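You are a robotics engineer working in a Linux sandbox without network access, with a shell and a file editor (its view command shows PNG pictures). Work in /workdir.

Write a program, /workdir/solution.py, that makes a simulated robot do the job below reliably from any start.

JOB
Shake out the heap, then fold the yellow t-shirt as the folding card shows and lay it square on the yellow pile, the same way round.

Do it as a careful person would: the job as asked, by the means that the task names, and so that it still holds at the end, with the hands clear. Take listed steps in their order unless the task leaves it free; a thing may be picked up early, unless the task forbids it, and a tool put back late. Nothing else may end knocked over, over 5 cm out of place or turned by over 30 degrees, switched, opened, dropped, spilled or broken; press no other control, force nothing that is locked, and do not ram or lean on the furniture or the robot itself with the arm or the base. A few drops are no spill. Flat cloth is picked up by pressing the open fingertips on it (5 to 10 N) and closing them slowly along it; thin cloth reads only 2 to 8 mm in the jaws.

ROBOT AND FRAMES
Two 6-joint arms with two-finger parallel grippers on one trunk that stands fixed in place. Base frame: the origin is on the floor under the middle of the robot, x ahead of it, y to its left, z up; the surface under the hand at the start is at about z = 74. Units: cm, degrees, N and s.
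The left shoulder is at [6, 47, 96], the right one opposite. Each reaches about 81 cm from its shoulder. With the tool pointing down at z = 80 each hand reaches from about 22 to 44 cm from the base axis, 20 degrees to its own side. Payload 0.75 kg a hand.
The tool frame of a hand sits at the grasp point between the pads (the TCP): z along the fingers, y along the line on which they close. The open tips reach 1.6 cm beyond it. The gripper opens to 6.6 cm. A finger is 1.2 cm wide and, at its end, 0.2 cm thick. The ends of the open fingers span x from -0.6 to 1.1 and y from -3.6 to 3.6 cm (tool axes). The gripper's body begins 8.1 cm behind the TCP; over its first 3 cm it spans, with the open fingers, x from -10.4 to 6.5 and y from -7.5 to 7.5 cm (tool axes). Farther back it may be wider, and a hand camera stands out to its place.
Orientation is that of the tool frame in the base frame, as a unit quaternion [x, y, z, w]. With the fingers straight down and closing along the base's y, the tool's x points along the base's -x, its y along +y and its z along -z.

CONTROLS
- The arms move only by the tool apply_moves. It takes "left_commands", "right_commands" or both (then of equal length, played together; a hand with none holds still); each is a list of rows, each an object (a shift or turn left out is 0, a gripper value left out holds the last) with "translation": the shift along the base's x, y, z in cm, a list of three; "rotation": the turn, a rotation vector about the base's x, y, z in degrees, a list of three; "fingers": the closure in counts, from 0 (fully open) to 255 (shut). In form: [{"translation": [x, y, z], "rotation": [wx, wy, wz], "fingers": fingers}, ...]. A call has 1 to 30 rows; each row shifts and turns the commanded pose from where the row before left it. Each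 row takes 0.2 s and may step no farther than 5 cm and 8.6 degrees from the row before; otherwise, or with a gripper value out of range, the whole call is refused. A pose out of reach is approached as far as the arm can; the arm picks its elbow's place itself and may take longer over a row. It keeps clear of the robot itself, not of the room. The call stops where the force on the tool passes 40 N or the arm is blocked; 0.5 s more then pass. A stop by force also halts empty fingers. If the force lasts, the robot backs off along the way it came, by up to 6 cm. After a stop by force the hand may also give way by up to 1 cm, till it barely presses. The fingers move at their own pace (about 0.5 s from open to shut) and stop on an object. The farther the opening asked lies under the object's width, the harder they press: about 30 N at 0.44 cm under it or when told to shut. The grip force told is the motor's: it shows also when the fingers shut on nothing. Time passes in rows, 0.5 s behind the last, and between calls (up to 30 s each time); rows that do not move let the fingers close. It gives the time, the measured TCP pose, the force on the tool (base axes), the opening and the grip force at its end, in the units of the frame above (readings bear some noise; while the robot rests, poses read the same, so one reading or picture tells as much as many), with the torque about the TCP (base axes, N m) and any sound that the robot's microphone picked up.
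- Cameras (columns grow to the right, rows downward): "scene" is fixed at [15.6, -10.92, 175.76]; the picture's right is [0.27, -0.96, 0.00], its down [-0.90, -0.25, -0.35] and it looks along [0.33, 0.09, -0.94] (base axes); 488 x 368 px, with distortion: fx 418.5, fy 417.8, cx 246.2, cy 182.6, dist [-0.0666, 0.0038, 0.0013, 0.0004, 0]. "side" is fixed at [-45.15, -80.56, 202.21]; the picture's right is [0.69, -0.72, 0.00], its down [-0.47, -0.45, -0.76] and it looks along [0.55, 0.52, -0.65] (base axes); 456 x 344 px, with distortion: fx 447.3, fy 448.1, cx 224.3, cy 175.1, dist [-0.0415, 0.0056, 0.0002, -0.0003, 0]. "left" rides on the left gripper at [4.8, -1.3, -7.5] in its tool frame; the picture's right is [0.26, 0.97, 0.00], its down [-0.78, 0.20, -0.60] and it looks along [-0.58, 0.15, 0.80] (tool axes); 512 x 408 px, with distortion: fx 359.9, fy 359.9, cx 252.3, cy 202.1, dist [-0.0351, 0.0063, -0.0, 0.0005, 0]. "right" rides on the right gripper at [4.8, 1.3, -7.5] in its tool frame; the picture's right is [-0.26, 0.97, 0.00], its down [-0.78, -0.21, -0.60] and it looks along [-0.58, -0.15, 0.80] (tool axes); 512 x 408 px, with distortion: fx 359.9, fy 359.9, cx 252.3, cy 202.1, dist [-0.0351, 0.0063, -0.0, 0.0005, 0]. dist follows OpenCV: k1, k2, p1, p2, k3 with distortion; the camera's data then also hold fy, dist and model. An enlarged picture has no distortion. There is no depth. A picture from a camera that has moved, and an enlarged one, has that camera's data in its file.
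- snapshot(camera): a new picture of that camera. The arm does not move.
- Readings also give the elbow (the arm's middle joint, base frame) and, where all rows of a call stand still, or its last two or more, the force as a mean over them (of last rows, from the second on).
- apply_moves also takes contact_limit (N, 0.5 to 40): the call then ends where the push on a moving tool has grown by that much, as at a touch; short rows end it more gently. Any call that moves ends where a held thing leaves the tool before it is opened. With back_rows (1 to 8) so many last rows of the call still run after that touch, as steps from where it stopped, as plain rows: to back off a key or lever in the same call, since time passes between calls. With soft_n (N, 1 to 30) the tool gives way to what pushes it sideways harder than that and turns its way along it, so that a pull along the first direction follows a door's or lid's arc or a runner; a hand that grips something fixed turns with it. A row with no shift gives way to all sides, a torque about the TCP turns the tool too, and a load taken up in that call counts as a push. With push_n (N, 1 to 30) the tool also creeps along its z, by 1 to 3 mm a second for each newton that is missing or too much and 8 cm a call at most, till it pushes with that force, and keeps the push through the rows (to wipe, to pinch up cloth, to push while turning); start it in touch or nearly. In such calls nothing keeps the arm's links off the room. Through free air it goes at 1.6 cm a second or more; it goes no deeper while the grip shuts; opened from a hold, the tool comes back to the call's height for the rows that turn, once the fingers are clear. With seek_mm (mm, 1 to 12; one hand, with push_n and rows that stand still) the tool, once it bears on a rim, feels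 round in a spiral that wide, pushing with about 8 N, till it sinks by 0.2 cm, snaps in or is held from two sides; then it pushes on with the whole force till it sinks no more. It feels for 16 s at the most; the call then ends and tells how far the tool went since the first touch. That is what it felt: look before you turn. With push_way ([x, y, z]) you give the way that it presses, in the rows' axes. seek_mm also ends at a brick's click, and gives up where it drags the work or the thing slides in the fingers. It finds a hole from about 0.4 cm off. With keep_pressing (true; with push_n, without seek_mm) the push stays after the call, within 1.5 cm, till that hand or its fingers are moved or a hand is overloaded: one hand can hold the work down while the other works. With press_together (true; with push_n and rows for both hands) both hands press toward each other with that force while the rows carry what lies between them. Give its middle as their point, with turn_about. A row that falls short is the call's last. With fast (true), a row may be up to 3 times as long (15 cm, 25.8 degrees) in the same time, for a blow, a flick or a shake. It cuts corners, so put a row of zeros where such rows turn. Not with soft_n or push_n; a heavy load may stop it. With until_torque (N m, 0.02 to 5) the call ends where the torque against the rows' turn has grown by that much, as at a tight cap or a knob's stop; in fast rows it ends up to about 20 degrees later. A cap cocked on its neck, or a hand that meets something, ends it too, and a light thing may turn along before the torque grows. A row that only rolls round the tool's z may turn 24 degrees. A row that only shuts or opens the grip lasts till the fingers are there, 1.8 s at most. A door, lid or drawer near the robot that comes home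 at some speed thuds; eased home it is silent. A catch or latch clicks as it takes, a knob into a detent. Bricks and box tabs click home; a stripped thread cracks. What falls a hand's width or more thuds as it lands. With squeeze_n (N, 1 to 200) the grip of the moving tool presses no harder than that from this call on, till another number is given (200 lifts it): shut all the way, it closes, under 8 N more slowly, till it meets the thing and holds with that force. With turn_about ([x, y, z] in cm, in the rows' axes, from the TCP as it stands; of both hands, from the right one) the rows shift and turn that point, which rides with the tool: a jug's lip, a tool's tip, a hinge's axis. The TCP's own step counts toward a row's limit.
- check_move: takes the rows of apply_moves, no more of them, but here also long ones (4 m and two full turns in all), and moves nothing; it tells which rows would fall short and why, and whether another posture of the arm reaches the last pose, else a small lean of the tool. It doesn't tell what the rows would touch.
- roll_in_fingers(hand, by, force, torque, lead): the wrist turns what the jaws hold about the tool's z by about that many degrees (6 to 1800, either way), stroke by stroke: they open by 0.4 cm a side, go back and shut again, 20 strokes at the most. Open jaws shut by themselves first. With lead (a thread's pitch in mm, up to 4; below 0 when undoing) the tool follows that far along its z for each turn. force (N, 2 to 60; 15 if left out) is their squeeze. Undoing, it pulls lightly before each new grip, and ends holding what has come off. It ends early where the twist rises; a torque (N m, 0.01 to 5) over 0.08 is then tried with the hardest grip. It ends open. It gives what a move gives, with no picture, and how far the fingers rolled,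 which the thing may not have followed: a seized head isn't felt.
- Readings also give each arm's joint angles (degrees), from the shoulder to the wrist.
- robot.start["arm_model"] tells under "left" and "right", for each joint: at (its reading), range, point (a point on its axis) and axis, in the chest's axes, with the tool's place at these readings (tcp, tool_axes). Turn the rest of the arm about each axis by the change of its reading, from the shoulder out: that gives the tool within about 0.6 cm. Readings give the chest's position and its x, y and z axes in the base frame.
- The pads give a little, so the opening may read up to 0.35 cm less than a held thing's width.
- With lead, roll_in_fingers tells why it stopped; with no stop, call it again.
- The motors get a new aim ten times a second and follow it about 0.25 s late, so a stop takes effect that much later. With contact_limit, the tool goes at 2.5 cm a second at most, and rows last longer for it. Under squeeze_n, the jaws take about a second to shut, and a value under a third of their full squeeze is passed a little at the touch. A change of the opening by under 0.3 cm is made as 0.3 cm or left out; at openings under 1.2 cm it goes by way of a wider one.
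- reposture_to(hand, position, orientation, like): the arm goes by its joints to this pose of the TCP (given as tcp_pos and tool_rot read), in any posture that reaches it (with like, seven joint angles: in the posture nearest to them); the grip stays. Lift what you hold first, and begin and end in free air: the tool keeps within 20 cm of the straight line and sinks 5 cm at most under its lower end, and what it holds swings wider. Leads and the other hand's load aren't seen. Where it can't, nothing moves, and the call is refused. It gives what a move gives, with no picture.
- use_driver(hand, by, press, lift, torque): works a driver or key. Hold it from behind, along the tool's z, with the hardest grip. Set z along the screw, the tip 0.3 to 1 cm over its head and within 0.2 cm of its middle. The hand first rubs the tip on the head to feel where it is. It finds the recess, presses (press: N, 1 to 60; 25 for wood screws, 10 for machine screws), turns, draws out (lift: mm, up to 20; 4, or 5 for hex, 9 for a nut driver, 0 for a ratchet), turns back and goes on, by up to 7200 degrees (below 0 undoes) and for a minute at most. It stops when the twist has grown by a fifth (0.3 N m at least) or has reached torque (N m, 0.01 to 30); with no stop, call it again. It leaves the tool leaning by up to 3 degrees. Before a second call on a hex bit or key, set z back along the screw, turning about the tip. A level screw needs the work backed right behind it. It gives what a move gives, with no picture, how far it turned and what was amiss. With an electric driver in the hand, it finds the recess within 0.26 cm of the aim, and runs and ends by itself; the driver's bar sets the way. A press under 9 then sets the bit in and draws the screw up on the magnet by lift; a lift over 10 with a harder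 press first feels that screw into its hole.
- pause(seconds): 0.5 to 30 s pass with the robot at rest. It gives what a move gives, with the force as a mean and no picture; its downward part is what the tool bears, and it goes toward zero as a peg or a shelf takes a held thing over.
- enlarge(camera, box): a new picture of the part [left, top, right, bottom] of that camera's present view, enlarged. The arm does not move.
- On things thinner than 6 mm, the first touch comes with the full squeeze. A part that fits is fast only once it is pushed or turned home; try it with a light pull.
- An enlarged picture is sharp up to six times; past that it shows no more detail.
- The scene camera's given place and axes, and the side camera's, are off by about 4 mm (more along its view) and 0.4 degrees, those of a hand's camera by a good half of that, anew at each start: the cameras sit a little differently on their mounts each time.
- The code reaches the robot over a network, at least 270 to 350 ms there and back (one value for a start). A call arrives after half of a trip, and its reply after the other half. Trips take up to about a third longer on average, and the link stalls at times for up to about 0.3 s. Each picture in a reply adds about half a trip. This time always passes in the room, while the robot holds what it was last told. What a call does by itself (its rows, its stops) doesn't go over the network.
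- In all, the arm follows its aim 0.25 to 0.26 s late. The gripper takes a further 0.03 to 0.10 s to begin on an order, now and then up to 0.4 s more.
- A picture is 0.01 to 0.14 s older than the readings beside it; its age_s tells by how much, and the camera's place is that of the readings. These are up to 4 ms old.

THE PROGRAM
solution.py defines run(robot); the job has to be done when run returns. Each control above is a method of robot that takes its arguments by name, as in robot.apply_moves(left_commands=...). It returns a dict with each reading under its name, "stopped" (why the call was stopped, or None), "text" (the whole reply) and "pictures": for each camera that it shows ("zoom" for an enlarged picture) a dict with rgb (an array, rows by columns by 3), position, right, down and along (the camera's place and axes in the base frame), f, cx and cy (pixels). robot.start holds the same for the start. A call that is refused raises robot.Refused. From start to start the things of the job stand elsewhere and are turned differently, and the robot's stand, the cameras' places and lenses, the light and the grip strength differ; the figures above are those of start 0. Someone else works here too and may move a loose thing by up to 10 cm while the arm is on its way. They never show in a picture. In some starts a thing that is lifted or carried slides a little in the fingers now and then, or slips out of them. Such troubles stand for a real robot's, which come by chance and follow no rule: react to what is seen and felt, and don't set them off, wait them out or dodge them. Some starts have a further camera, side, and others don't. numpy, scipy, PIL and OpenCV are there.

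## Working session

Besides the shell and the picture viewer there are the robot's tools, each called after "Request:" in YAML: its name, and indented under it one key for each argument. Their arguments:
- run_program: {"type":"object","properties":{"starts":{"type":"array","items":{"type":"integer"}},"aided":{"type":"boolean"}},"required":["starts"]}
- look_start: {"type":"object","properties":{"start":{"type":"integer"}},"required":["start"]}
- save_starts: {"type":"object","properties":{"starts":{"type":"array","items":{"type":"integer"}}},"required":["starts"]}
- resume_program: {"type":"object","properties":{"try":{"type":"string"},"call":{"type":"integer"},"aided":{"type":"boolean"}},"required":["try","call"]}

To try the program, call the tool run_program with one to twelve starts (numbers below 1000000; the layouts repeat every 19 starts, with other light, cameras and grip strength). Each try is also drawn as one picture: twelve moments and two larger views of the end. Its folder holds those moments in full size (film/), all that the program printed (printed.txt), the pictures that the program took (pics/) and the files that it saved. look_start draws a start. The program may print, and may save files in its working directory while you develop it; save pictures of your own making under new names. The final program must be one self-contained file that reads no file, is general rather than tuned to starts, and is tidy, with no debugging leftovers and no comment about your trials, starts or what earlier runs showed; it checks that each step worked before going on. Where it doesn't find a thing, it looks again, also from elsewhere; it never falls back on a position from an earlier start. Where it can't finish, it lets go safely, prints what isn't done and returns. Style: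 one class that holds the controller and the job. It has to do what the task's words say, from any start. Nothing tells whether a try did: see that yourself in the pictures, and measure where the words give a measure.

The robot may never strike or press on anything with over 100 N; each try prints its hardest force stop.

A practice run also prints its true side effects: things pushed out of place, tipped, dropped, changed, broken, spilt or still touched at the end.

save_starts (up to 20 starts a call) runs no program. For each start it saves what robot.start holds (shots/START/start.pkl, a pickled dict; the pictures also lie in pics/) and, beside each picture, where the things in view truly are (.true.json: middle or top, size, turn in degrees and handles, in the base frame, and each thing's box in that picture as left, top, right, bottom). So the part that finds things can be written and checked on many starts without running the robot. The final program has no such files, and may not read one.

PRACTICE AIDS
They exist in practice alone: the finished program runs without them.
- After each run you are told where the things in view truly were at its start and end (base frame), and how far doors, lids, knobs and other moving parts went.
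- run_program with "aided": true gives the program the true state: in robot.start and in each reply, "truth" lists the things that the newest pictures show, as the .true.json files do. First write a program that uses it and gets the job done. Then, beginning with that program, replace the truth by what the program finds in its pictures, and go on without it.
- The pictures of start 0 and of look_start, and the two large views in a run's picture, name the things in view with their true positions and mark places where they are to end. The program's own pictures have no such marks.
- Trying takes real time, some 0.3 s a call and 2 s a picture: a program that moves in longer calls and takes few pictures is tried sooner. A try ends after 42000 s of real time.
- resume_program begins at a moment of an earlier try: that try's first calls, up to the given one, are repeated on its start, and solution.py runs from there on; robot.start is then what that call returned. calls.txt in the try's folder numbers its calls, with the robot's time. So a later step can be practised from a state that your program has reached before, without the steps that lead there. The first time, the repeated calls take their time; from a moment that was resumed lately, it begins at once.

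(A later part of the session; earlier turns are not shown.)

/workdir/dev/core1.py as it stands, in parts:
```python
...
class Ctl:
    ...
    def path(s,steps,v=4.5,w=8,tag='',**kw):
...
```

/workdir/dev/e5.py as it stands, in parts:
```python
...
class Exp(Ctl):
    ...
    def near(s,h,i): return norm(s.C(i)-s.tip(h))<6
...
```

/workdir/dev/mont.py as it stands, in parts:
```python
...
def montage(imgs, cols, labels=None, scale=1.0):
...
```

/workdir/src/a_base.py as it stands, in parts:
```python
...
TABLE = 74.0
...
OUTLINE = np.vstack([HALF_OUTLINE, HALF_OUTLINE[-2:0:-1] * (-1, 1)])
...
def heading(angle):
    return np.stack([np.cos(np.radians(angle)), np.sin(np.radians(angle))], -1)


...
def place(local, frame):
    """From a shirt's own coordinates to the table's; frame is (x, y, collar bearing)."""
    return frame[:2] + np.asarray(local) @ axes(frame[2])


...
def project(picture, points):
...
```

```bash
cd /workdir && cat > dev/rev.py <<'EOF'
"""Review helpers: python dev/rev.py RUN pattern [starts...] -> tmp/a.png"""
import sys,pickle,glob,os,re; sys.path.insert(0,'/workdir/dev')
from mont import montage
exec(open('/workdir/src/a_base.py').read())
def looks(run,k): return pickle.load(open(f'/workdir/runs/{run}_start{k}/looks.pkl','rb'))
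def starts(run): return sorted(int(p.split('start')[-1]) for p in glob.glob(f'/workdir/runs/{run}_start*'))
def pic(run,k,L): return dict(L['pic'],rgb=cv2.imread(f"/workdir/runs/{run}_start{k}/{L['name']}.png")[:,:,::-1].copy())
def zpic(path): return dict(pickle.load(open(path[:-4]+'.pkl','rb')),rgb=cv2.imread(path)[:,:,::-1].copy())
def ortho(p,box,px=5,z=TABLE+.4):
    x1,x0,y1,y0=box; X,Y=np.meshgrid(np.arange(x1,x0,-1/px),np.arange(y1,y0,-1/px),indexing='ij')
    uv=project(p,np.dstack([X,Y,np.full(X.shape,z)])).astype(np.float32)
    return cv2.remap(p['rgb'],uv[...,0],uv[...,1],cv2.INTER_CUBIC)[:,:,::-1].copy(),lambda q:np.round((np.array([y1,x1])-np.asarray(q,float)[...,1::-1])*px).astype(np.int32)
def draw(run,k,L,box=(75,15,25,-55),px=4,rim=True,outline=True):
    o,c=ortho(pic(run,k,L),box,px)
    if rim:
        for q in c(L['rim'])[::2]:
            if 0<=q[0]<o.shape[1] and 0<=q[1]<o.shape[0]: o[q[1],q[0]]=(255,0,0)
    if outline and L['frame'] is not None and re.search('lay_face|fold',L['name']):
        lo=-10.1 if 'fold' in L['name'] else -99; hi=10.1 if re.search('far|hem',L['name']) else 99
        cv2.polylines(o,[c(place(np.clip(OUTLINE,(lo,-99),(hi,99)),L['frame']))],True,(0,255,0),1)
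    if L['T']:
        for p,col in zip(L['T']['own_corners'],[(0,160,0),(0,90,0),(255,255,0),(0,120,255)]): cv2.circle(o,tuple(c(p).tolist()),4,col,1)
    for g,op in L['grips']: cv2.line(o,*(tuple(c(g[:2]+s*op/2*heading(g[5]+90)).tolist()) for s in(1,-1)),(0,0,255),2)
    for g in L['held'].values(): cv2.drawMarker(o,tuple(c(g).tolist()),(255,255,255),cv2.MARKER_CROSS,8)
    return o
if __name__=='__main__':
    run,pat=sys.argv[1:3]; ks=[int(a) for a in sys.argv[3:]] or starts(run); ims=[];lab=[]
    for k in ks:
        for L in looks(run,k):
            if re.search(pat,L['name']): ims.append(draw(run,k,L,px=float(os.environ.get('PX',4)))); lab.append(f"{k} {L['name'][:3]} {L['name'][4:][-9:]}")
    cv2.imwrite('/workdir/tmp/a.png',montage(ims,int(os.environ.get('COLS',6)),lab,1)); print(len(ims))
EOF
cat dev/mont.py; PX=3.4 COLS=7 python dev/rev.py 012 'trail|drape'
```

```text
import cv2, numpy as np, sys
def montage(imgs, cols, labels=None, scale=1.0):
    h=max(i.shape[0] for i in imgs); w=max(i.shape[1] for i in imgs)
    rows=(len(imgs)+cols-1)//cols
    M=np.zeros((rows*h,cols*w,3),np.uint8)
    for k,i in enumerate(imgs):
        r,c=divmod(k,cols)
        M[r*h:r*h+i.shape[0],c*w:c*w+i.shape[1]]=i
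        if labels: cv2.putText(M,str(labels[k]),(c*w+4,r*h+18),0,0.6,(0,0,255),2)
    if scale!=1: M=cv2.resize(M,None,fx=scale,fy=scale,interpolation=cv2.INTER_AREA)
    return M
if __name__=='__main__':
    out=sys.argv[1]; cols=int(sys.argv[2]); scale=float(sys.argv[3]); fs=sys.argv[4:]
    cv2.imwrite(out,montage([cv2.imread(f) for f in fs],cols,[f.split('/')[-1][:-4] for f in fs],scale))
60
```

```bash
cd /workdir && PX=3.4 COLS=7 python dev/rev.py 012 'lay_face'
```

```text
32
```

View /workdir/tmp/a.png

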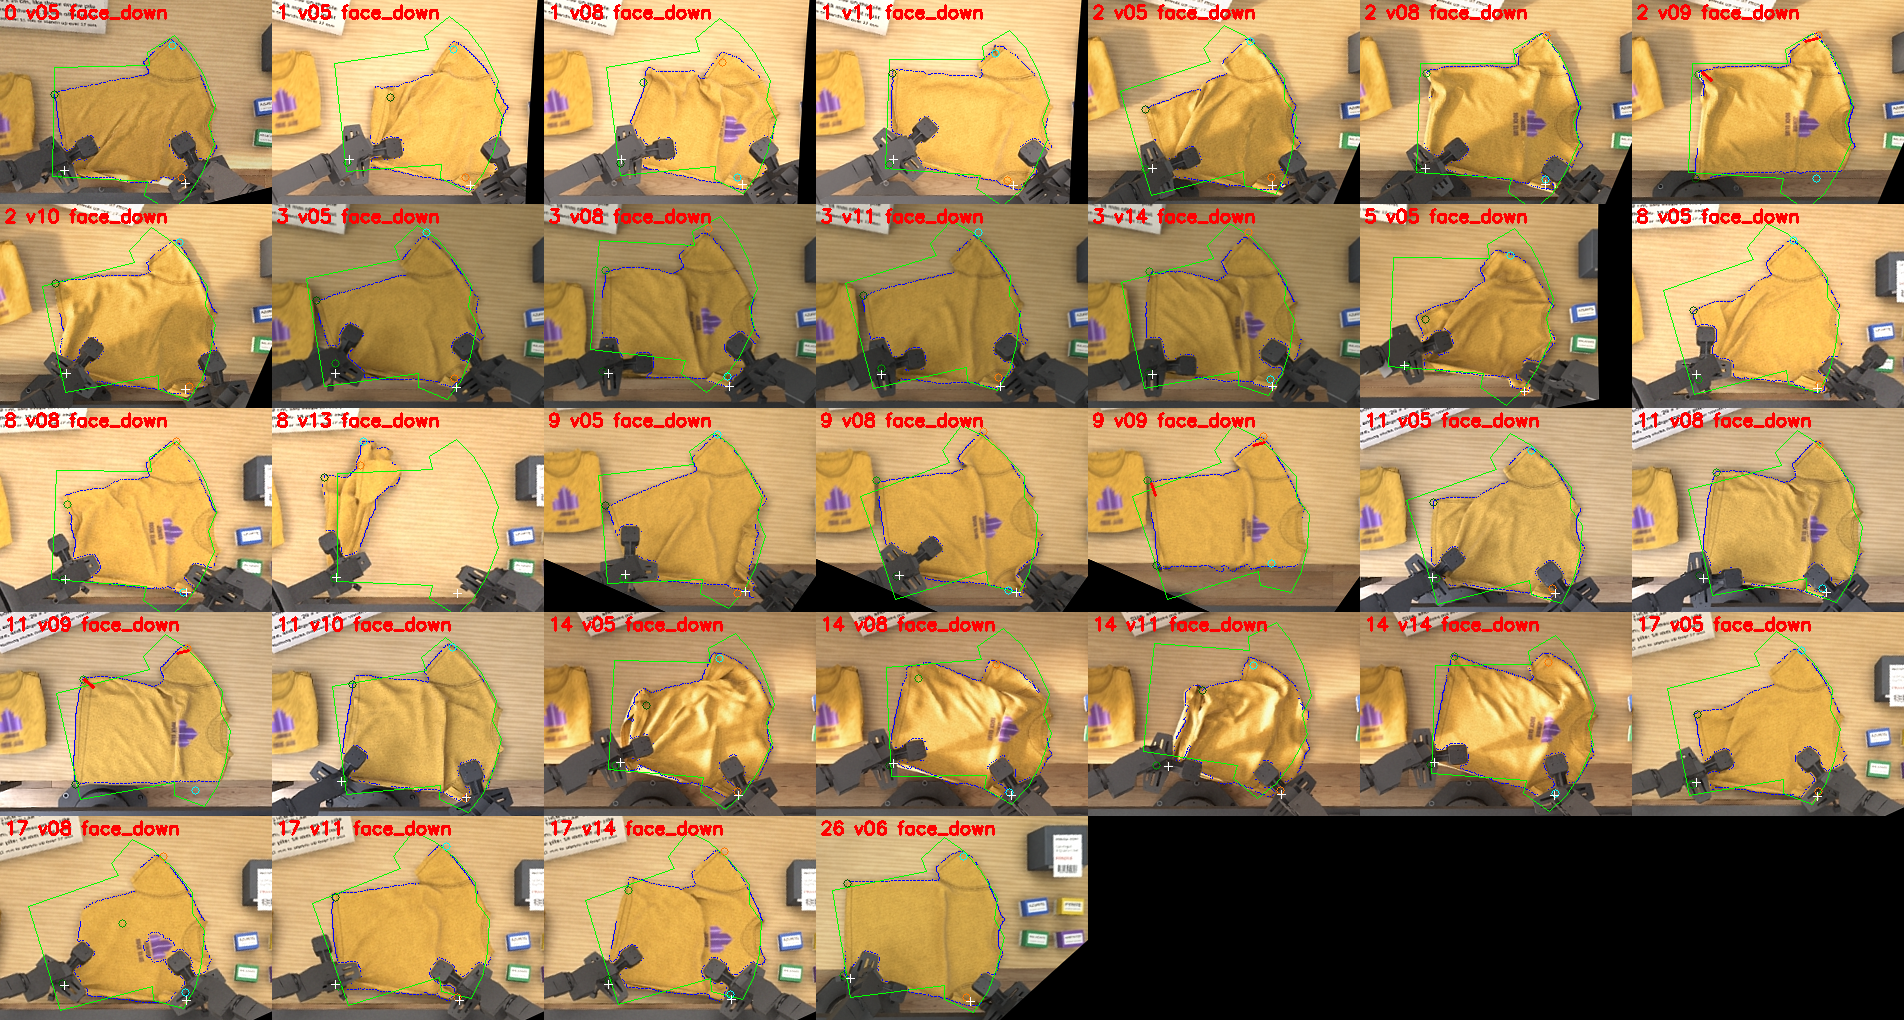

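```bash
cd /workdir && cat > tmp/r1.py <<'EOF'
import sys; sys.argv=['x']; exec(open('/workdir/dev/rev.py').read().split("if __name__")[0])
ims=[];lab=[]
for k in (0,2,11,26):
    Ls=looks('012',k); near=[L for L in Ls if 'near' in L['name']][0]; far=[L for L in Ls if 'far' in L['name']][-1]
    y=near['frame'][1]; box=(72,16,y+44,y-20)
    for tag,L in (('near',near),('far',far)):
        p=zpic(glob.glob(f'runs/012_start{k}/z_{tag}*_scene.png')[0]); o,c=ortho(p,box,7)
        cv2.polylines(o,[c(place(np.clip(OUTLINE,(-10.1,-99),(99 if tag=='near' else 10.1,99)),L['frame']))],True,(0,255,0),1)
        for g,op in L['grips']: cv2.line(o,*(tuple(c(g[:2]+s*op/2*heading(g[5]+90)).tolist()) for s in(1,-1)),(0,0,255),2)
        for p,col in zip(L['T']['own_corners'],[(0,160,0),(0,90,0),(255,255,0),(0,120,255)]): cv2.circle(o,tuple(c(p).tolist()),4,col,1)
        ims.append(o); lab.append(f'{k} {tag}')
cv2.imwrite('tmp/a.png',montage(ims[::2]+ims[1::2],4,lab[::2]+lab[1::2],1))
EOF
python tmp/r1.py; sed -n '/== fold_near_side/,$p' runs/012_start11/log.txt | grep -v Trace | cut -c1-200 | sed -e 's/ q \[.*//' | head -48
```

```text
== fold_near_side call 110 wall 3791 t 229.4
[111] fold_near_side 12r wall 3848 t 233.2  
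     l [29.8, 6.0, 76.1, -31.3, -3.9, -42.4] err [-0.1, 0.6, 0.1] F [-2.8, 2.5, 0.6] w 0.24
     r [45.5, -29.2, 76.0, -30.5, -4.0, 16.8] err [-0.6, -0.3, 0.0] F [-3.7, -1.0, 1.0] w 0.44
[112] fold_near_side 1r wall 3867 t 234.2  
     l [30.1, 5.5, 75.9, -31.3, -4.3, -42.6] err [0.2, 0.8, 0.0] F [-2.0, 2.4, -0.1] w 0.24
     r [46.2, -28.9, 75.8, -30.2, -3.7, 17.0] err [-0.4, -0.3, -0.2] F [-4.2, -1.4, 1.1] w 0.41
[113] fold_near_side 5r wall 3900 t 236.3  
     l [30.0, 5.6, 81.5, -32.4, -3.0, -42.4] err [0.1, 0.9, -1.4] F [0.8, -0.3, -0.9] w 3.03
     r [46.1, -28.9, 81.5, -31.6, -4.0, 16.7] err [-0.6, -0.3, -1.5] F [-0.1, -0.4, -1.8] w 3.03
[114] fold_near_side 7r wall 3902 t 238.8  
     l [20.3, 61.7, 104.4, 0.3, -1.2, 47.1] err [0.4, 0.0, 0.4] F [-0.6, -1.6, -0.9] w 3.03
     r [19.7, -65.8, 103.9, -0.4, 1.0, -53.8] err [-0.2, 0.1, -0.1] F [1.2, 0.5, -2.4] w 3.03
  look v11_fold_near_side 115 T [[30.1, 4.9, 74.5], [53.6, 1.4, 74.2], [64.4, -28.3, 74.1], [45.8, -28.6, 74.7]] neck [39.2, -41.1, 74.2] open 0.69 top 77.7 pile [45.2, 21.5, 5.0]
  fit [40.8, -29.1, -85.0] 0.88 {}
== fold_far_side call 117 wall 3905 t 238.8
  pinch {'left': [55.0, -0.8, 74.0, 43.6, -6.0, -7.9], 'right': [63.6, -27.0, 74.0, 8.0, 0.5, 3.6]} 2.5
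[118] fold_far_side 11r wall 3911 t 243.7  
     l [55.4, 0.3, 75.8, 44.8, -6.7, -8.5] err [0.2, 0.8, -0.0] F [-2.8, 3.0, 3.6] w 2.52
     r [63.2, -27.4, 76.0, 9.6, 1.4, 3.6] err [-0.3, -0.4, 0.2] F [1.1, 0.2, 0.4] w 2.52
[119] fold_far_side 5r push wall 4040 t 250.3  
     l [55.9, -0.5, 75.7, 48.6, -9.0, -8.0] err [0.8, 0.7, 0.8] F [-1.0, 3.3, 8.0] w 0.24
     r [63.8, -27.1, 74.3, 11.3, 1.9, 3.5] err [0.0, -0.5, -0.4] F [3.9, 0.7, 7.5] w 0.37
[120] fold_far_side 5r wall 4065 t 252.1  
     l [53.6, 5.7, 75.6, 44.1, -6.7, -9.4] err [-0.4, -0.4, -0.2] F [1.7, -3.1, 4.4] w 0.24
     r [64.2, -27.1, 74.5, 12.1, 2.0, 3.6] err [-1.2, -0.2, -1.3] F [0.5, -0.5, -0.9] w 0.37
[121] fold_far_side 13r wall 4132 t 255.6  
     l [43.0, 5.7, 76.1, 35.3, 3.2, -8.4] err [0.3, 0.6, 0.1] F [-0.1, -0.5, 1.1] w 0.2
     r [37.0, -29.9, 76.8, 30.1, 0.6, 3.6] err [-0.0, -0.6, 0.8] F [-0.2, -0.5, 1.0] w 0.37
[122] fold_far_side 1r wall 4156 t 256.6  
     l [42.7, 5.6, 75.9, 35.2, 3.3, -8.7] err [0.3, 1.0, 0.1] F [-0.9, 3.9, 2.8] w 0.2
     r [36.7, -29.5, 75.9, 29.2, 0.1, 3.8] err [-0.3, -0.7, 0.6] F [-0.1, -0.4, 1.9] w 0.37
[123] fold_far_side 5r wall 4202 t 258.7  
     l [42.5, 5.7, 81.2, 34.4, 4.4, -8.4] err [0.1, 1.1, -1.7] F [0.8, -1.6, -1.1] w 3.03
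     r [37.0, -29.4, 82.5, 35.1, 2.6, 3.5] err [-0.1, -0.6, 0.2] F [2.3, 0.3, -2.1] w 2.99
[124] fold_far_side 7r wall 4210 t 261.1  
     l [19.9, 61.2, 103.9, 0.6, -1.2, 47.2] err [-0.0, -0.4, -0.1] F [-0.7, -0.2, -0.4] w 3.03
     r [19.8, -65.8, 104.1, 0.6, 0.7, -53.7] err [-0.2, 0.1, 0.1] F [-1.6, 0.5, -1.7] w 2.99
  look v12_fold_far_side 125 T [[28.8, 5.2, 74.5], [45.5, 5.1, 74.5], [37.6, -29.6, 76.3], [45.3, -27.6, 74.8]] neck [40.6, -39.9, 74.2] open 0.46 top 78.4 pile [45.2, 21.5, 4.5]
!! EXPECT the sides did not fold to the right width
== fold_hem call 127 wall 4212 t 261.1
  pinch {'left': [28.0, 4.2, 74.0, 0.0, 0.0, 1.8], 'right': [47.2, 3.8, 74.0, 34.0, 0.5, 0.9]} 3.5
[128] fold_hem 11r wall 4214 t 265.3 stopped in row 8 (left hand): the arm was blocked (arm near the other arm); the commanded pose is now the measured one 
     l [27.3, 14.0, 88.7, -0.5, 1.0, 8.7] err [-0.1, 10.0, 12.4] F [1.2, -1.9, -0.4] w 3.54
     r [43.2, -8.5, 88.7, 28.5, -0.8, -7.8] err [-4.4, -11.8, 12.4] F [2.1, 0.9, 0.0] w 3.47
  File "solution.py", line 1126, in run
    try: main(d)
         ~~~~^^^
```

View /workdir/tmp/a.png

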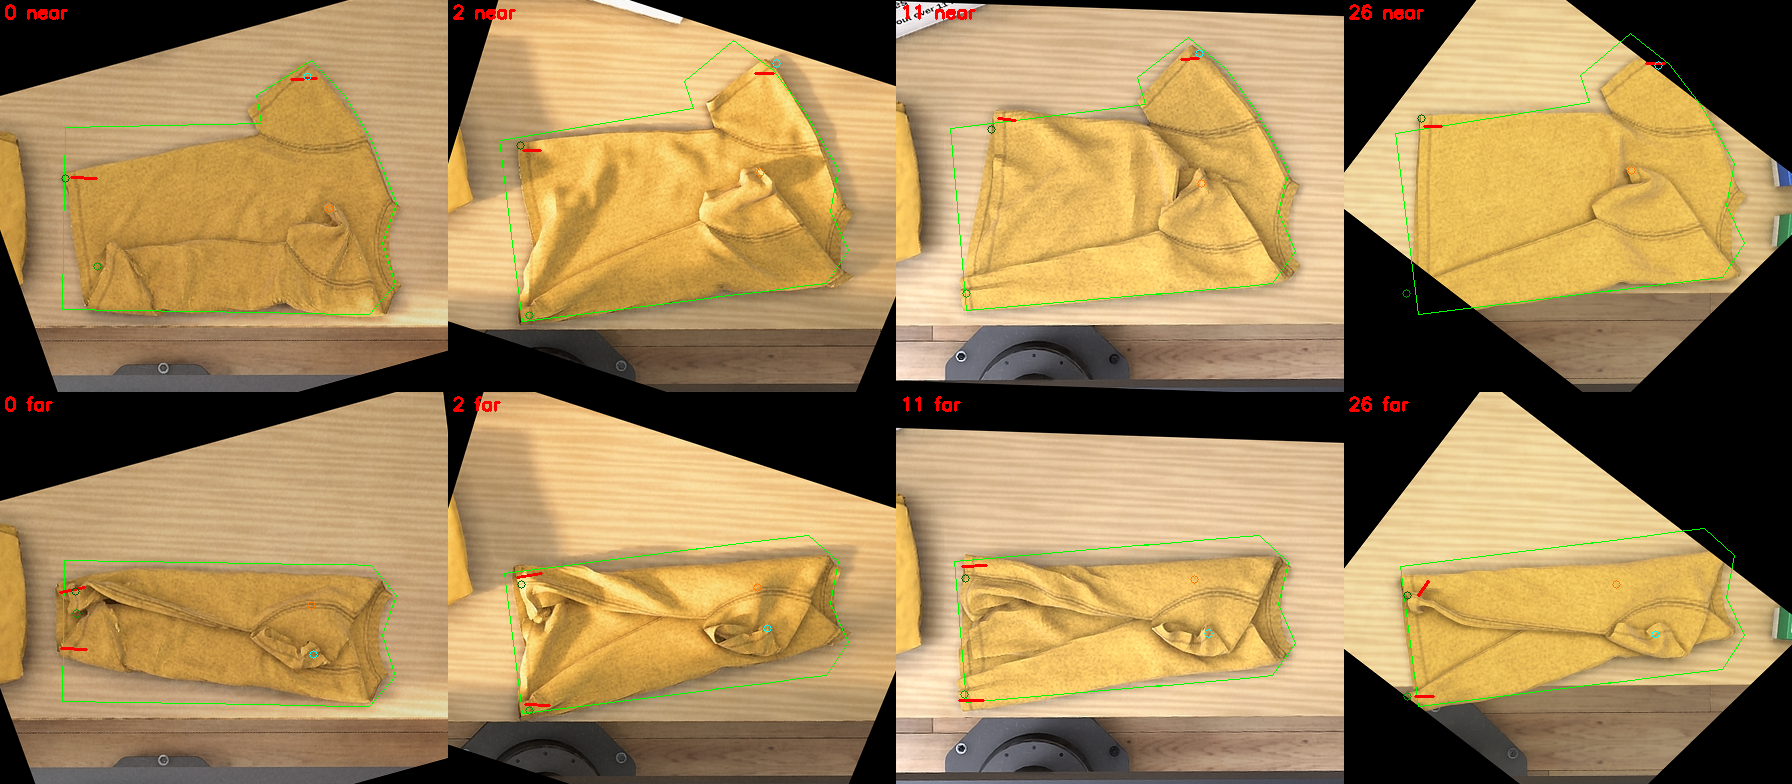

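```bash
cd /workdir && which gcc cc g++ clang tcc rustc go as ld 2>/dev/null; python -c "import numba" 2>&1 | tail -1; pip list 2>/dev/null | head -30; grep "^\[" runs/003_start0/log.txt | cut -c1-50 | awk 'NR%3==0' | head -12; for k in 4 5 9 8; do echo "--- $k"; grep -v "Trace\|File\|~~\|^    [a-z]" runs/012_start$k/log.txt | grep -B14 "^!!\|^Runtime" | cut -c1-190 | sed -e 's/ q \[.*//' | grep "^\[\|^     [lr]\|pinch" | tail -12; done
```

```text
ModuleNotFoundError: No module named 'numba'
--- 4
     r [35.8, -5.7, 76.1, -1.5, 0.5, 64.6] err [-0.3, -0.3, 0.3] F [-0.5, 0.1, 1.0] w 3.5
[76] start 5r push wall 2331 t 142.4  
     r [36.3, -5.5, 74.5, -1.0, 0.8, 64.7] err [-0.1, -0.4, -0.1] F [-1.8, -1.3, 6.4] w 0.41
[77] lay_flat 12r wall 2430 t 145.9  
     l [46.9, -0.9, 133.8, 53.4, -63.6, -59.0] err [-1.3, -2.0, -0.8] F [0.2, -4.5, 0.0] w 0.37
     r [42.6, -32.4, 136.8, 49.4, 19.6, -73.8] err [0.6, 1.6, -0.8] F [2.1, 5.5, -0.4] w 0.21
[78] lay_flat 12r wall 2490 t 149.4  
     l [47.7, -1.6, 132.3, 51.9, -62.3, -58.4] err [-0.5, -2.7, -2.4] F [-0.4, -4.8, -0.3] w 0.35
     r [42.6, -32.7, 136.8, 49.5, 19.2, -74.3] err [0.6, 1.3, -0.8] F [1.3, 4.5, -1.6] w 0.21
[79] lay_flat 30r wall 2593 t 156.6 stopped in row 29 (left hand): the held thing left the tool; the commanded pose is now the measured one 
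     l [30.1, 4.7, 82.5, -2.0, 0.8, -56.4] err [8.7, -1.0, 7.0] F [-0.8, 2.1, -0.3] w 0.0
     r [24.3, -31.3, 87.0, 0.5, -0.6, -54.3] err [3.6, -3.7, -1.3] F [-0.1, 0.2, 0.7] w 0.21
--- 5
     r [49.5, 10.2, 76.0, 23.4, 32.0, 51.8] err [-0.9, -0.2, 0.2] F [-0.9, 0.7, -0.3] w 3.44
[87] start 5r push wall 2971 t 177.0  
     r [50.5, 10.9, 74.6, 26.1, 34.9, 52.3] err [-0.8, 0.2, -0.1] F [-5.0, -4.4, 8.2] w 0.2
[88] lay_flat 12r wall 3055 t 180.2  
     l [52.8, 1.7, 137.1, 69.6, -68.4, -52.8] err [0.0, -1.8, -1.6] F [-3.9, 0.3, -4.2] w 0.32
     r [41.7, -29.7, 134.6, 43.1, 18.3, 119.6] err [-0.2, 1.4, -0.8] F [0.5, 3.7, -1.2] w 0.2
[89] lay_flat 12r wall 3136 t 183.5  
     l [52.6, 2.0, 137.4, 70.6, -68.5, -52.1] err [-0.1, -1.5, -1.3] F [-4.1, 0.8, -3.7] w 0.32
     r [42.2, -30.2, 134.6, 43.8, 17.7, 119.5] err [0.3, 0.8, -0.8] F [1.8, 3.3, 0.4] w 0.16
[90] lay_flat 30r wall 3288 t 189.6 stopped in row 23 (right hand): the held thing left the tool; the commanded pose is now the measured one 
     l [55.2, 1.9, 102.2, 31.5, -30.5, -51.0] err [28.1, -9.3, 23.4] F [-0.3, 0.5, -0.4] w 0.32
     r [42.2, -31.6, 101.3, -3.1, -0.4, 117.5] err [21.6, -8.8, 17.9] F [-1.0, -0.5, -0.3] w 0.0
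--- 9
     l [19.7, 61.4, 104.4, 0.6, -0.9, 47.0] err [-0.3, -0.6, 0.4] F [-0.2, -1.8, -2.2] w 2.98
     r [19.9, -65.3, 103.9, 0.6, 0.3, -53.0] err [-0.1, 0.6, -0.1] F [-0.5, 0.8, -1.5] w 2.95
  pinch {'left': [51.2, 6.0, 74.0, 3.4, -9.4, -70.2], 'right': [64.6, -25.2, 74.0, 15.5, 4.0, 14.5]} 3.5
[96] lay_face_down 11r wall 3605 t 200.2  
     l [50.7, 5.6, 76.0, 3.2, -11.0, -70.1] err [-0.5, -0.3, 0.2] F [1.2, -0.4, 0.4] w 3.48
     r [64.2, -24.8, 75.6, 15.5, 4.6, 14.5] err [-0.4, 0.3, -0.2] F [0.3, 0.3, 1.3] w 3.46
[97] lay_face_down 5r push wall 3658 t 203.3  
     l [51.0, 5.6, 74.5, 3.4, -11.5, -70.5] err [-0.7, -0.8, -0.2] F [-3.7, 3.0, 7.0] w 0.12
     r [64.8, -25.1, 74.8, 16.0, 4.8, 14.8] err [-0.1, 0.3, -0.3] F [-1.2, 0.7, 6.3] w 0.36
[98] lay_flat 10r wall 3719 t 206.1  
     l [49.5, -0.3, 126.8, 49.7, -51.6, 23.4] err [1.0, -1.2, -2.4] F [0.5, -0.9, -1.1] w 0.05
     r [49.4, -32.9, 136.8, 57.5, 15.7, -77.6] err [0.9, 0.9, -1.5] F [0.0, 0.2, -1.2] w 0.36
--- 8
[120] lay_flat 12r wall 4849 t 272.3  
     l [55.9, 0.7, 133.7, 70.2, -65.6, 27.4] err [0.7, -1.0, -0.9] F [-3.8, 3.6, -3.8] w 0.34
     r [51.7, -33.6, 137.8, 61.4, 17.7, 110.9] err [1.0, 0.6, 0.2] F [3.0, 0.5, 3.7] w 3.49
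[121] lay_flat 12r wall 4925 t 275.6  
     l [56.0, 0.6, 133.0, 69.7, -65.4, 27.6] err [0.7, -1.2, -1.6] F [-1.9, 2.0, -3.3] w 0.32
     r [52.1, -33.7, 137.0, 60.2, 17.6, 111.1] err [1.4, 0.6, -0.6] F [0.2, 0.8, -0.1] w 3.49
[122] lay_flat 30r wall 5092 t 282.8  
     l [36.6, 4.0, 83.7, 0.0, 1.7, 26.7] err [11.3, -1.9, 8.2] F [3.7, -5.2, -0.3] w 0.31
     r [30.7, -31.4, 88.3, -1.9, -0.4, 127.4] err [9.9, -2.2, 5.8] F [1.8, 1.3, -0.2] w 3.49
[123] lay_flat 4r wall 5131 t 284.5  
     l [25.4, 6.2, 75.2, 0.2, 1.7, 26.8] err [0.1, 0.3, -0.3] F [1.7, -3.0, -0.9] w 0.31
     r [20.7, -29.3, 83.1, -1.7, -0.9, 145.2] err [-0.1, -0.2, 0.5] F [0.9, 1.1, -2.7] w 3.49grep: runs/003_start0/log.txt: No such file or directory
```

```bash
cd /workdir && ls runs/003_start0 runs/002_start0 | head -30; grep -h "wall" runs/003_start0/printed.txt | cut -c1-70 | awk 'NR%3==0' | head -12; grep -h "^\[" runs/007_start5/log.txt | cut -c1-50 | awk 'NR%4==0' | head; echo; sed -n '/^\[116\]/,/^\[120\]/p' runs/012_start8/log.txt | cut -c1-260 | sed -e 's/ q \[.*//'; ls runs/012_start0/film; nproc; free -g | head -2
```

```text
runs/002_start0:
calls.txt
film
film.png
pics
printed.txt
solution.py

runs/003_start0:
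calls.txt
film
film.png
pics
printed.txt
solution.py
[3] still wall 4 t 5.0 stop None pics []
[9] close wall 63 t 14.4 stop None pics []
[17] end wall 180 t 20.0 stop None pics []
[5] press wall 7 t 8.8  
[12] press wall 15 t 16.0  
[16] press wall 20 t 21.9  
[23] press wall 27 t 29.2  
[27] press STOP wall 32 t 35.6 stopped in row 3 (r
[34] press wall 40 t 42.9  
[38] press wall 46 t 49.0  
[45] press wall 53 t 56.2  
[49] press wall 58 t 62.3  
[56] press wall 67 t 69.5  

[116] start 7r wall 4709 t 263.9  
     r [17.9, -66.5, 102.9, -3.6, 2.4, -52.3] err [-2.1, -0.6, -1.1] F [-1.8, 0.1, -1.1] w 3.01
  look v12_start 117 T [[23.6, 12.7, 76.1], [36.1, -9.5, 74.2], [22.1, -36.8, 77.2], [33.5, 6.5, 74.1]] neck [32.5, -21.3, 74.2] open 0.38 top 77.9 pile [43.4, 33.3, 11.0]
  pinch {'right': [32.2, -0.2, 74.0, 0.0, 0.0, 39.7]} 3.5
[118] start 10r wall 4769 t 267.6  
     r [30.4, -1.3, 75.2, -1.7, -3.9, 41.0] err [-1.8, -1.1, -0.6] F [-1.7, 0.6, -0.2] w 3.49
[119] start 5r push wall 4785 t 268.7  
     r [30.5, -1.4, 75.1, -1.7, -3.9, 41.0] err [-3.5, -2.2, -0.4] F [-0.6, 1.6, 1.9] w 3.49
== lay_face_down call 119 wall 4785 t 268.7
== lay_flat call 119 wall 4785 t 268.7
[120] lay_flat 12r wall 4849 t 272.3  
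00_0s.png
01_16s.png
02_35s.png
03_48s.png
04_66s.png
05_83s.png
06_100s.png
07_120s.png
08_141s.png
09_150s.png
10_172s.png
11_187s.png
2
               total        used        free      shared  buff/cache   available
Mem:               3           0           3           0           0           3
```

```bash
cd /workdir && cat > tmp/r2.py <<'EOF'
import sys,glob,re,cv2; sys.path.insert(0,'dev'); from mont import montage
ims=[]
for d in glob.glob('runs/012_start*'):
    t0=[float(l.split()[-1]) for l in open(d+'/log.txt') if l.startswith('== lay_flat')]
    for f in glob.glob(d+'/film/*.png'):
        m=re.search(r'_(\d+)s',f)
        if m:
            for i,t in enumerate(t0):
                if 3<int(m[1])-t<14: ims.append((int(m[1])-t,d.split('start')[1],i,f))
ims.sort(); print([(round(a,1),b,c) for a,b,c,_ in ims]); print(cv2.imread(ims[0][3]).shape)
cv2.imwrite('tmp/a.png',montage([cv2.imread(f) for *_,f in ims[:20]],5,[f'{b}/{c} {a:.1f}' for a,b,c,_ in ims[:20]],.6))
EOF
python tmp/r2.py
```

```text
[(6.8, '17', 2), (12.9, '3', 2), (13.0, '5', 1), (13.1, '9', 1), (13.2, '9', 0), (13.3, '8', 0), (13.7, '26', 0)]
(400, 640, 3)
```

View /workdir/tmp/a.png

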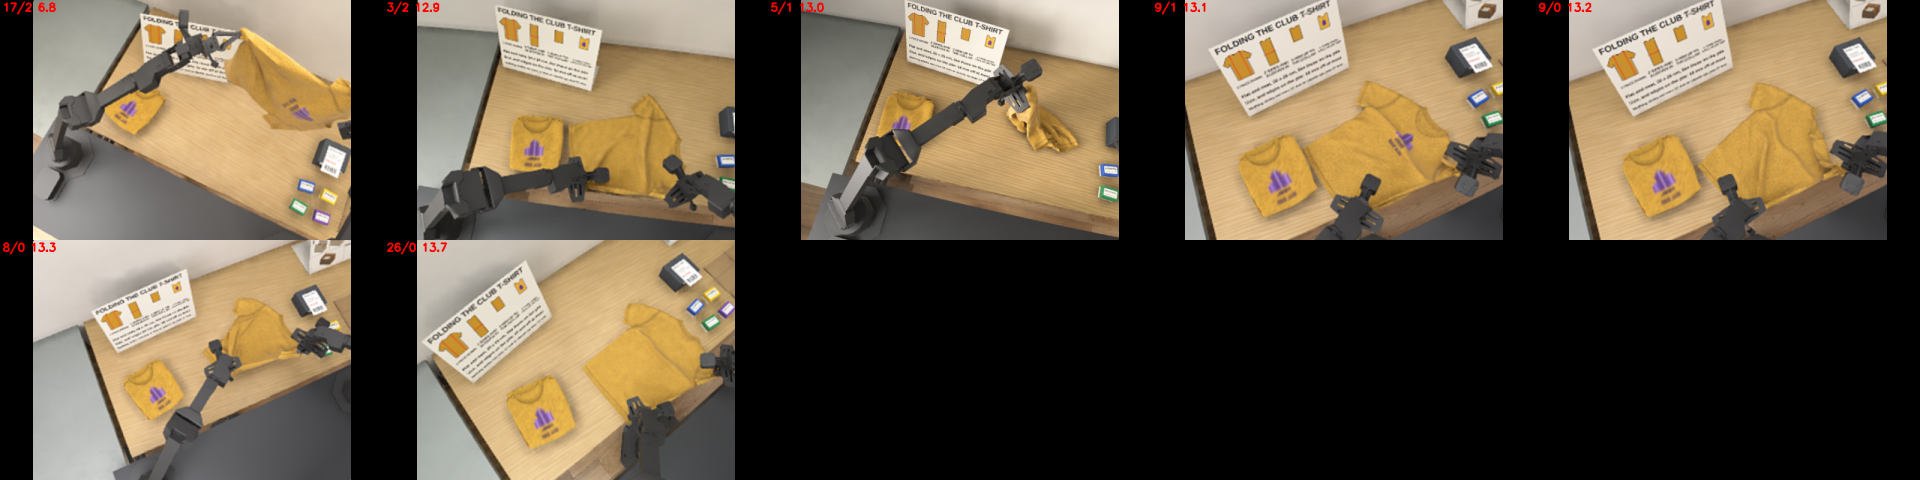

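```bash
cd /workdir && for k in 0 1 2 3 8 9 11 14 17 26; do echo "--- $k $(head -1 runs/012_start$k/log.txt | cut -c9-60)"; python - <<EOF
import re
L=open('runs/012_start$k/log.txt').read().split('\n')
i=[n for n,l in enumerate(L) if l.startswith('== lay_flat')][0]
def f(l):
    m=re.match(r'\s+([lr]) \[(.*?)\] err \[(.*?)\] F \[(.*?)\] w (\S+)',l); return m and f"{m[1]} {m[2]} e{m[3]} Fy{m[4].split(',')[1]} w{m[5]}".replace(',','')
print(f(L[i+5]),'|',f(L[i+6]))
j=[n for n,l in enumerate(L) if n>i and 'look' in l][0]
print(f(L[j-2]),'|',f(L[j-1])); print(L[j].split('T')[1][:140])
EOF
done
```

```text
--- 0 {'SLANT': 10, 'DRAG': 5, 'POINTING': (None, None), '
l 52.9 -0.2 132.3 61.4 -66.5 -64.0 e0.9 -1.3 -2.3 Fy -1.4 w0.4 | r 47.0 -33.5 137.0 53.4 19.0 35.7 e1.2 0.5 -0.6 Fy 0.2 w0.32
l 25.0 6.1 75.0 -1.3 0.0 -62.9 e-0.3 0.3 -0.5 Fy -5.4 w0.4 | r 21.0 -29.5 82.7 -0.3 0.2 35.0 e0.1 -0.4 0.1 Fy 1.3 w0.3
 [[23.8, 7.4, 74.4], [47.3, 9.1, 74.3], [61.8, -25.6, 74.8], [22.8, -28.1, 83.0]] neck [37.0, -37.3, 74.2] open 0.8 top 83.9 pile [40.9, 24.
--- 1 {'SLANT': 20, 'DRAG': 5, 'POINTING': (None, None), '
l 49.8 -3.2 137.9 58.7 -76.3 -83.3 e0.2 -1.2 -0.8 Fy 2.8 w0.3 | r 42.9 -36.2 135.5 46.2 15.8 29.7 e0.5 0.5 0.2 Fy 1.1 w0.38
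l 28.2 2.3 77.9 -1.9 1.1 -81.8 e-0.2 0.1 -0.9 Fy -5.0 w0.3 | r 20.5 -33.3 82.9 -0.7 0.6 28.9 e-0.4 -0.8 0.3 Fy 0.8 w0.38
 [[27.3, 3.0, 78.5], [46.5, -9.7, 75.2], [60.6, -28.2, 74.9], [23.0, -31.8, 82.6]] neck [37.5, -42.1, 74.2] open 0.68 top 84.2 pile [47.0, 2
--- 2 {'SLANT': 10, 'DRAG': 10, 'POINTING': (None, None), 
l 56.1 0.4 132.7 67.0 -67.3 -73.9 e0.5 -0.9 -2.0 Fy 2.0 w0.28 | r 51.8 -33.7 136.8 60.6 18.3 30.3 e1.1 0.5 -0.8 Fy 1.3 w0.31
l 25.5 6.2 74.9 -1.6 0.1 -72.2 e0.2 0.4 -0.6 Fy -3.7 w0.28 | r 20.7 -29.2 82.7 -0.3 0.3 29.4 e-0.2 -0.2 0.2 Fy 1.9 w0.31
 [[25.2, 8.2, 74.2], [42.8, 8.1, 75.2], [62.8, -22.5, 74.9], [22.8, -28.9, 82.5]] neck [38.7, -35.6, 74.2] open 0.74 top 84.0 pile [50.9, 27
--- 3 {'SLANT': 0, 'DRAG': 5, 'POINTING': (None, None), 'N
l 47.6 4.7 127.2 44.0 -46.1 -33.4 e0.6 -1.0 -2.0 Fy 0.7 w0.41 | r 48.3 -28.4 136.9 55.3 24.5 39.3 e1.4 0.6 -1.4 Fy 0.2 w0.31
l 25.4 6.4 74.9 -0.7 0.3 -32.3 e0.1 0.8 -0.6 Fy -3.0 w0.41 | r 21.2 -29.2 82.8 -0.2 0.6 38.6 e0.3 0.0 0.3 Fy 2.3 w0.31
 [[28.3, 6.6, 74.4], [46.9, 12.1, 74.2], [66.8, -20.4, 74.1], [23.7, -28.4, 82.1]] neck [43.3, -35.8, 74.2] open 0.82 top 84.2 pile [39.6, 2
--- 8 {'SLANT': 10, 'DRAG': 10, 'POINTING': (135, 190), 'N
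l 55.6 1.0 133.3 69.8 -66.8 -4.5 e0.3 -0.7 -1.3 Fy 3.2 w0.4 | r 52.2 -33.7 136.8 62.3 16.5 -79.7 e1.5 0.5 -0.8 Fy 1.0 w0.31
l 25.0 6.2 75.0 0.3 0.6 -3.9 e-0.2 0.3 -0.5 Fy -3.3 w0.41 | r 20.9 -29.4 82.6 0.5 -0.9 -45.5 e0.0 -0.3 0.1 Fy 1.1 w0.32
 [[23.4, 5.7, 74.7], [43.9, 7.1, 75.1], [64.3, -22.4, 74.7], [22.0, -30.0, 81.5]] neck [40.6, -35.5, 74.2] open 0.71 top 83.9 pile [43.4, 33
--- 9 {'SLANT': 0, 'DRAG': 5, 'POINTING': (135, 190), 'NEA
l 48.7 -0.3 127.5 49.5 -53.5 -2.0 e0.2 -1.2 -1.7 Fy -4.5 w0.22 | r 49.0 -33.0 137.7 55.9 18.9 113.6 e0.7 0.7 -0.6 Fy 2.6 w0.29
l 26.1 1.2 74.6 0.0 -0.0 -2.2 e-0.7 0.3 -0.9 Fy -5.9 w0.19 | r 21.1 -34.2 80.9 -1.6 0.6 135.3 e0.3 -0.2 0.6 Fy 3.9 w0.29
 [[25.0, 1.9, 73.5], [46.4, 7.1, 74.3], [67.4, -25.8, 74.1], [20.5, -31.7, 80.9]] neck [44.3, -35.9, 76.3] open 0.76 top 82.0 pile [49.8, 18
--- 11 {'SLANT': 10, 'DRAG': 5, 'POINTING': (None, None), '
l 52.3 -2.3 133.9 59.3 -72.1 -58.6 e0.3 -0.9 -0.7 Fy 3.5 w0.27 | r 46.3 -36.1 137.3 54.8 17.1 34.7 e0.4 0.1 -0.2 Fy -0.4 w0.31
l 25.2 3.8 74.8 -1.9 0.8 -57.4 e-0.1 0.2 -0.7 Fy -4.4 w0.27 | r 20.7 -32.2 82.8 -0.3 -0.2 34.1 e-0.2 -0.8 0.3 Fy 0.0 w0.31
 [[25.0, 2.5, 74.3], [47.4, 3.4, 75.0], [62.7, -25.3, 74.1], [22.2, -31.4, 83.1]] neck [38.9, -38.9, 74.2] open 0.77 top 84.0 pile [45.2, 21
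--- 14 {'SLANT': 20, 'DRAG': 5, 'POINTING': (None, None), '
l 51.1 -1.2 137.8 64.6 -74.5 -75.3 e0.4 -0.8 -0.9 Fy 1.2 w0.27 | r 46.0 -35.3 135.4 50.3 15.6 30.4 e0.8 0.4 0.1 Fy 1.4 w0.42
l 30.8 2.6 77.8 -1.9 0.7 -73.7 e-0.4 0.3 -1.0 Fy -4.1 w0.27 | r 21.1 -32.1 79.3 0.4 0.6 29.8 e0.2 -0.0 0.9 Fy 1.4 w0.44
 [[29.9, 4.1, 78.5], [47.7, -4.9, 78.6], [61.5, -26.4, 74.1], [22.4, -31.9, 78.7]] neck [40.3, -41.4, 74.2] open 0.73 top 80.6 pile [46.6, 2
--- 17 {'SLANT': 10, 'DRAG': 10, 'POINTING': (None, None), 
l 56.0 0.6 133.9 67.6 -68.2 -69.9 e0.3 -0.9 -0.7 Fy 3.2 w0.36 | r 52.2 -33.7 136.8 59.8 18.5 36.8 e1.4 0.3 -0.8 Fy 0.2 w0.29
l 25.1 6.2 74.9 -1.4 0.4 -68.1 e-0.2 0.3 -0.6 Fy -3.2 w0.36 | r 21.0 -29.4 82.8 -0.6 0.3 36.1 e0.2 -0.4 0.2 Fy 1.2 w0.29
 [[24.4, 7.4, 75.1], [45.1, 5.9, 75.2], [63.9, -24.7, 74.1], [22.4, -29.7, 82.2]] neck [38.7, -37.0, 74.2] open 0.74 top 83.5 pile [38.4, 36
--- 26 {'SLANT': 0, 'DRAG': 5, 'POINTING': (None, None), 'N
l 49.7 14.1 127.8 42.0 -33.5 -105.0 e0.5 -0.8 -1.4 Fy -0.2 w0.3 | r 49.8 -18.9 137.6 58.3 39.6 51.4 e0.6 0.8 -0.7 Fy 1.9 w0.23
l 27.2 14.9 75.6 -1.8 -0.1 -104.5 e-0.3 -0.0 0.1 Fy -2.7 w0.3 | r 20.7 -20.2 79.7 -0.8 0.9 50.3 e-0.1 -0.2 0.5 Fy 2.8 w0.21
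 [[28.3, 17.1, 74.8], [55.4, 15.9, 74.3], [63.1, -18.1, 74.8], [21.8, -19.1, 78.1]] neck [39.1, -28.6, 74.2] open 0.85 top 80.6 pile [52.6, 
```

```bash
cd /workdir && cat > tmp/r3.py <<'EOF'
import sys,glob,re,cv2,json,numpy as np; sys.path.insert(0,'dev'); from mont import montage
ims=[];lab=[]
for k in (0,1,9,11,14,26):
    d=f'runs/008_start{k}'
    n=[int(re.match(r'\[(\d+)\]',l)[1]) for l in open(d+'/log.txt') if re.match(r'\[\d+\] sidelay',l)][0]
    fs=sorted(glob.glob(d+'/pics/*_side.png')); 
    f=[f for f in fs if int(f.split('/')[-1][:3])<n][-1]; g=f.replace(f.split('/')[-1],'%03d_scene.png'%(int(f.split('/')[-1][:3])+1))
    ims+= [cv2.imread(f),cv2.imread(g)]; lab+=[f'{k} side',f'{k} scene']
cv2.imwrite('tmp/a.png',montage(ims,4,lab,.95))
EOF
python tmp/r3.py && echo ok
```

```text
[ WARN:0@0.012] global loadsave.cpp:275 findDecoder imread_('runs/008_start0/pics/033_scene.png'): can't open/read file: check file path/integrity
[ WARN:0@0.017] global loadsave.cpp:275 findDecoder imread_('runs/008_start1/pics/033_scene.png'): can't open/read file: check file path/integrity
[ WARN:0@0.021] global loadsave.cpp:275 findDecoder imread_('runs/008_start9/pics/029_scene.png'): can't open/read file: check file path/integrity
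[ WARN:0@0.025] global loadsave.cpp:275 findDecoder imread_('runs/008_start11/pics/029_scene.png'): can't open/read file: check file path/integrity
[ WARN:0@0.029] global loadsave.cpp:275 findDecoder imread_('runs/008_start14/pics/029_scene.png'): can't open/read file: check file path/integrity
[ WARN:0@0.036] global loadsave.cpp:275 findDecoder imread_('runs/008_start26/pics/001_scene.png'): can't open/read file: check file path/integrity
Traceback (most recent call last):
  File "/workdir/tmp/r3.py", line 9, in <module>
    cv2.imwrite('tmp/a.png',montage(ims,4,lab,.95))
                            ~~~~~~~^^^^^^^^^^^^^^^
  File "/workdir/dev/mont.py", line 3, in montage
    h=max(i.shape[0] for i in imgs); w=max(i.shape[1] for i in imgs)
  File "/workdir/dev/mont.py", line 3, in <genexpr>
    h=max(i.shape[0] for i in imgs); w=max(i.shape[1] for i in imgs)
          ^^^^^^^
AttributeError: 'NoneType' object has no attribute 'shape'
```

```bash
cd /workdir && ls runs/008_start0/pics/*.png | xargs -n1 basename | tr '\n' ' '; echo; ls runs/008_start26/pics/*.png | xargs -n1 basename | tr '\n' ' '; echo; sed -n 28,42p runs/008_start0/calls.txt | cut -c1-100
```

```text
000_left.png 000_right.png 000_scene.png 000_side.png 002_scene.png 003_zoom.png 004_zoom.png 006_zoom.png 010_zoom.png 025_zoom.png 032_side.png 037_zoom.png 044_side.png 045_scene.png 049_zoom.png 050_side.png 054_side.png 055_scene.png 059_zoom.png 060_side.png 
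000_left.png 000_right.png 000_scene.png 000_side.png 002_scene.png 003_zoom.png 004_zoom.png 006_zoom.png 010_zoom.png 021_zoom.png 032_zoom.png 045_zoom.png 053_side.png 058_zoom.png 066_side.png 067_scene.png 071_zoom.png 072_side.png 077_zoom.png 089_zoom.png 090_side.png 106_zoom.png 107_side.png 
28 72.6 s enlarge
29 75.9 s apply_moves
30 79.2 s apply_moves
31 82.2 s apply_moves
32 85.5 s apply_moves
33 85.8 s snapshot
34 86.3 s snapshot
35 93.4 s apply_moves
36 94.5 s apply_moves
37 94.9 s enlarge
38 95.4 s snapshot
39 98.8 s apply_moves
40 102.1 s apply_moves
41 102.5 s snapshot
42 103.0 s snapshot
```

```bash
cd /workdir && cat > tmp/r3.py <<'EOF'
import sys,glob,re,cv2,os,numpy as np; sys.path.insert(0,'dev'); from mont import montage
ims=[];lab=[]
for k in (0,1,9,11,14,26):
    d=f'runs/008_start{k}'
    g=sorted(glob.glob(d+'/pics/*_scene.png'))[-1]; f=f"{d}/pics/{int(g.split('/')[-1][:3])-1:03d}_side.png"
    if os.path.exists(f): ims+= [cv2.imread(f),cv2.imread(g)]; lab+=[f'{k} side',f'{k} scene']
cv2.imwrite('tmp/a.png',montage(ims,4,lab,.95))
EOF
python tmp/r3.py && echo ok
```

```text
ok
```

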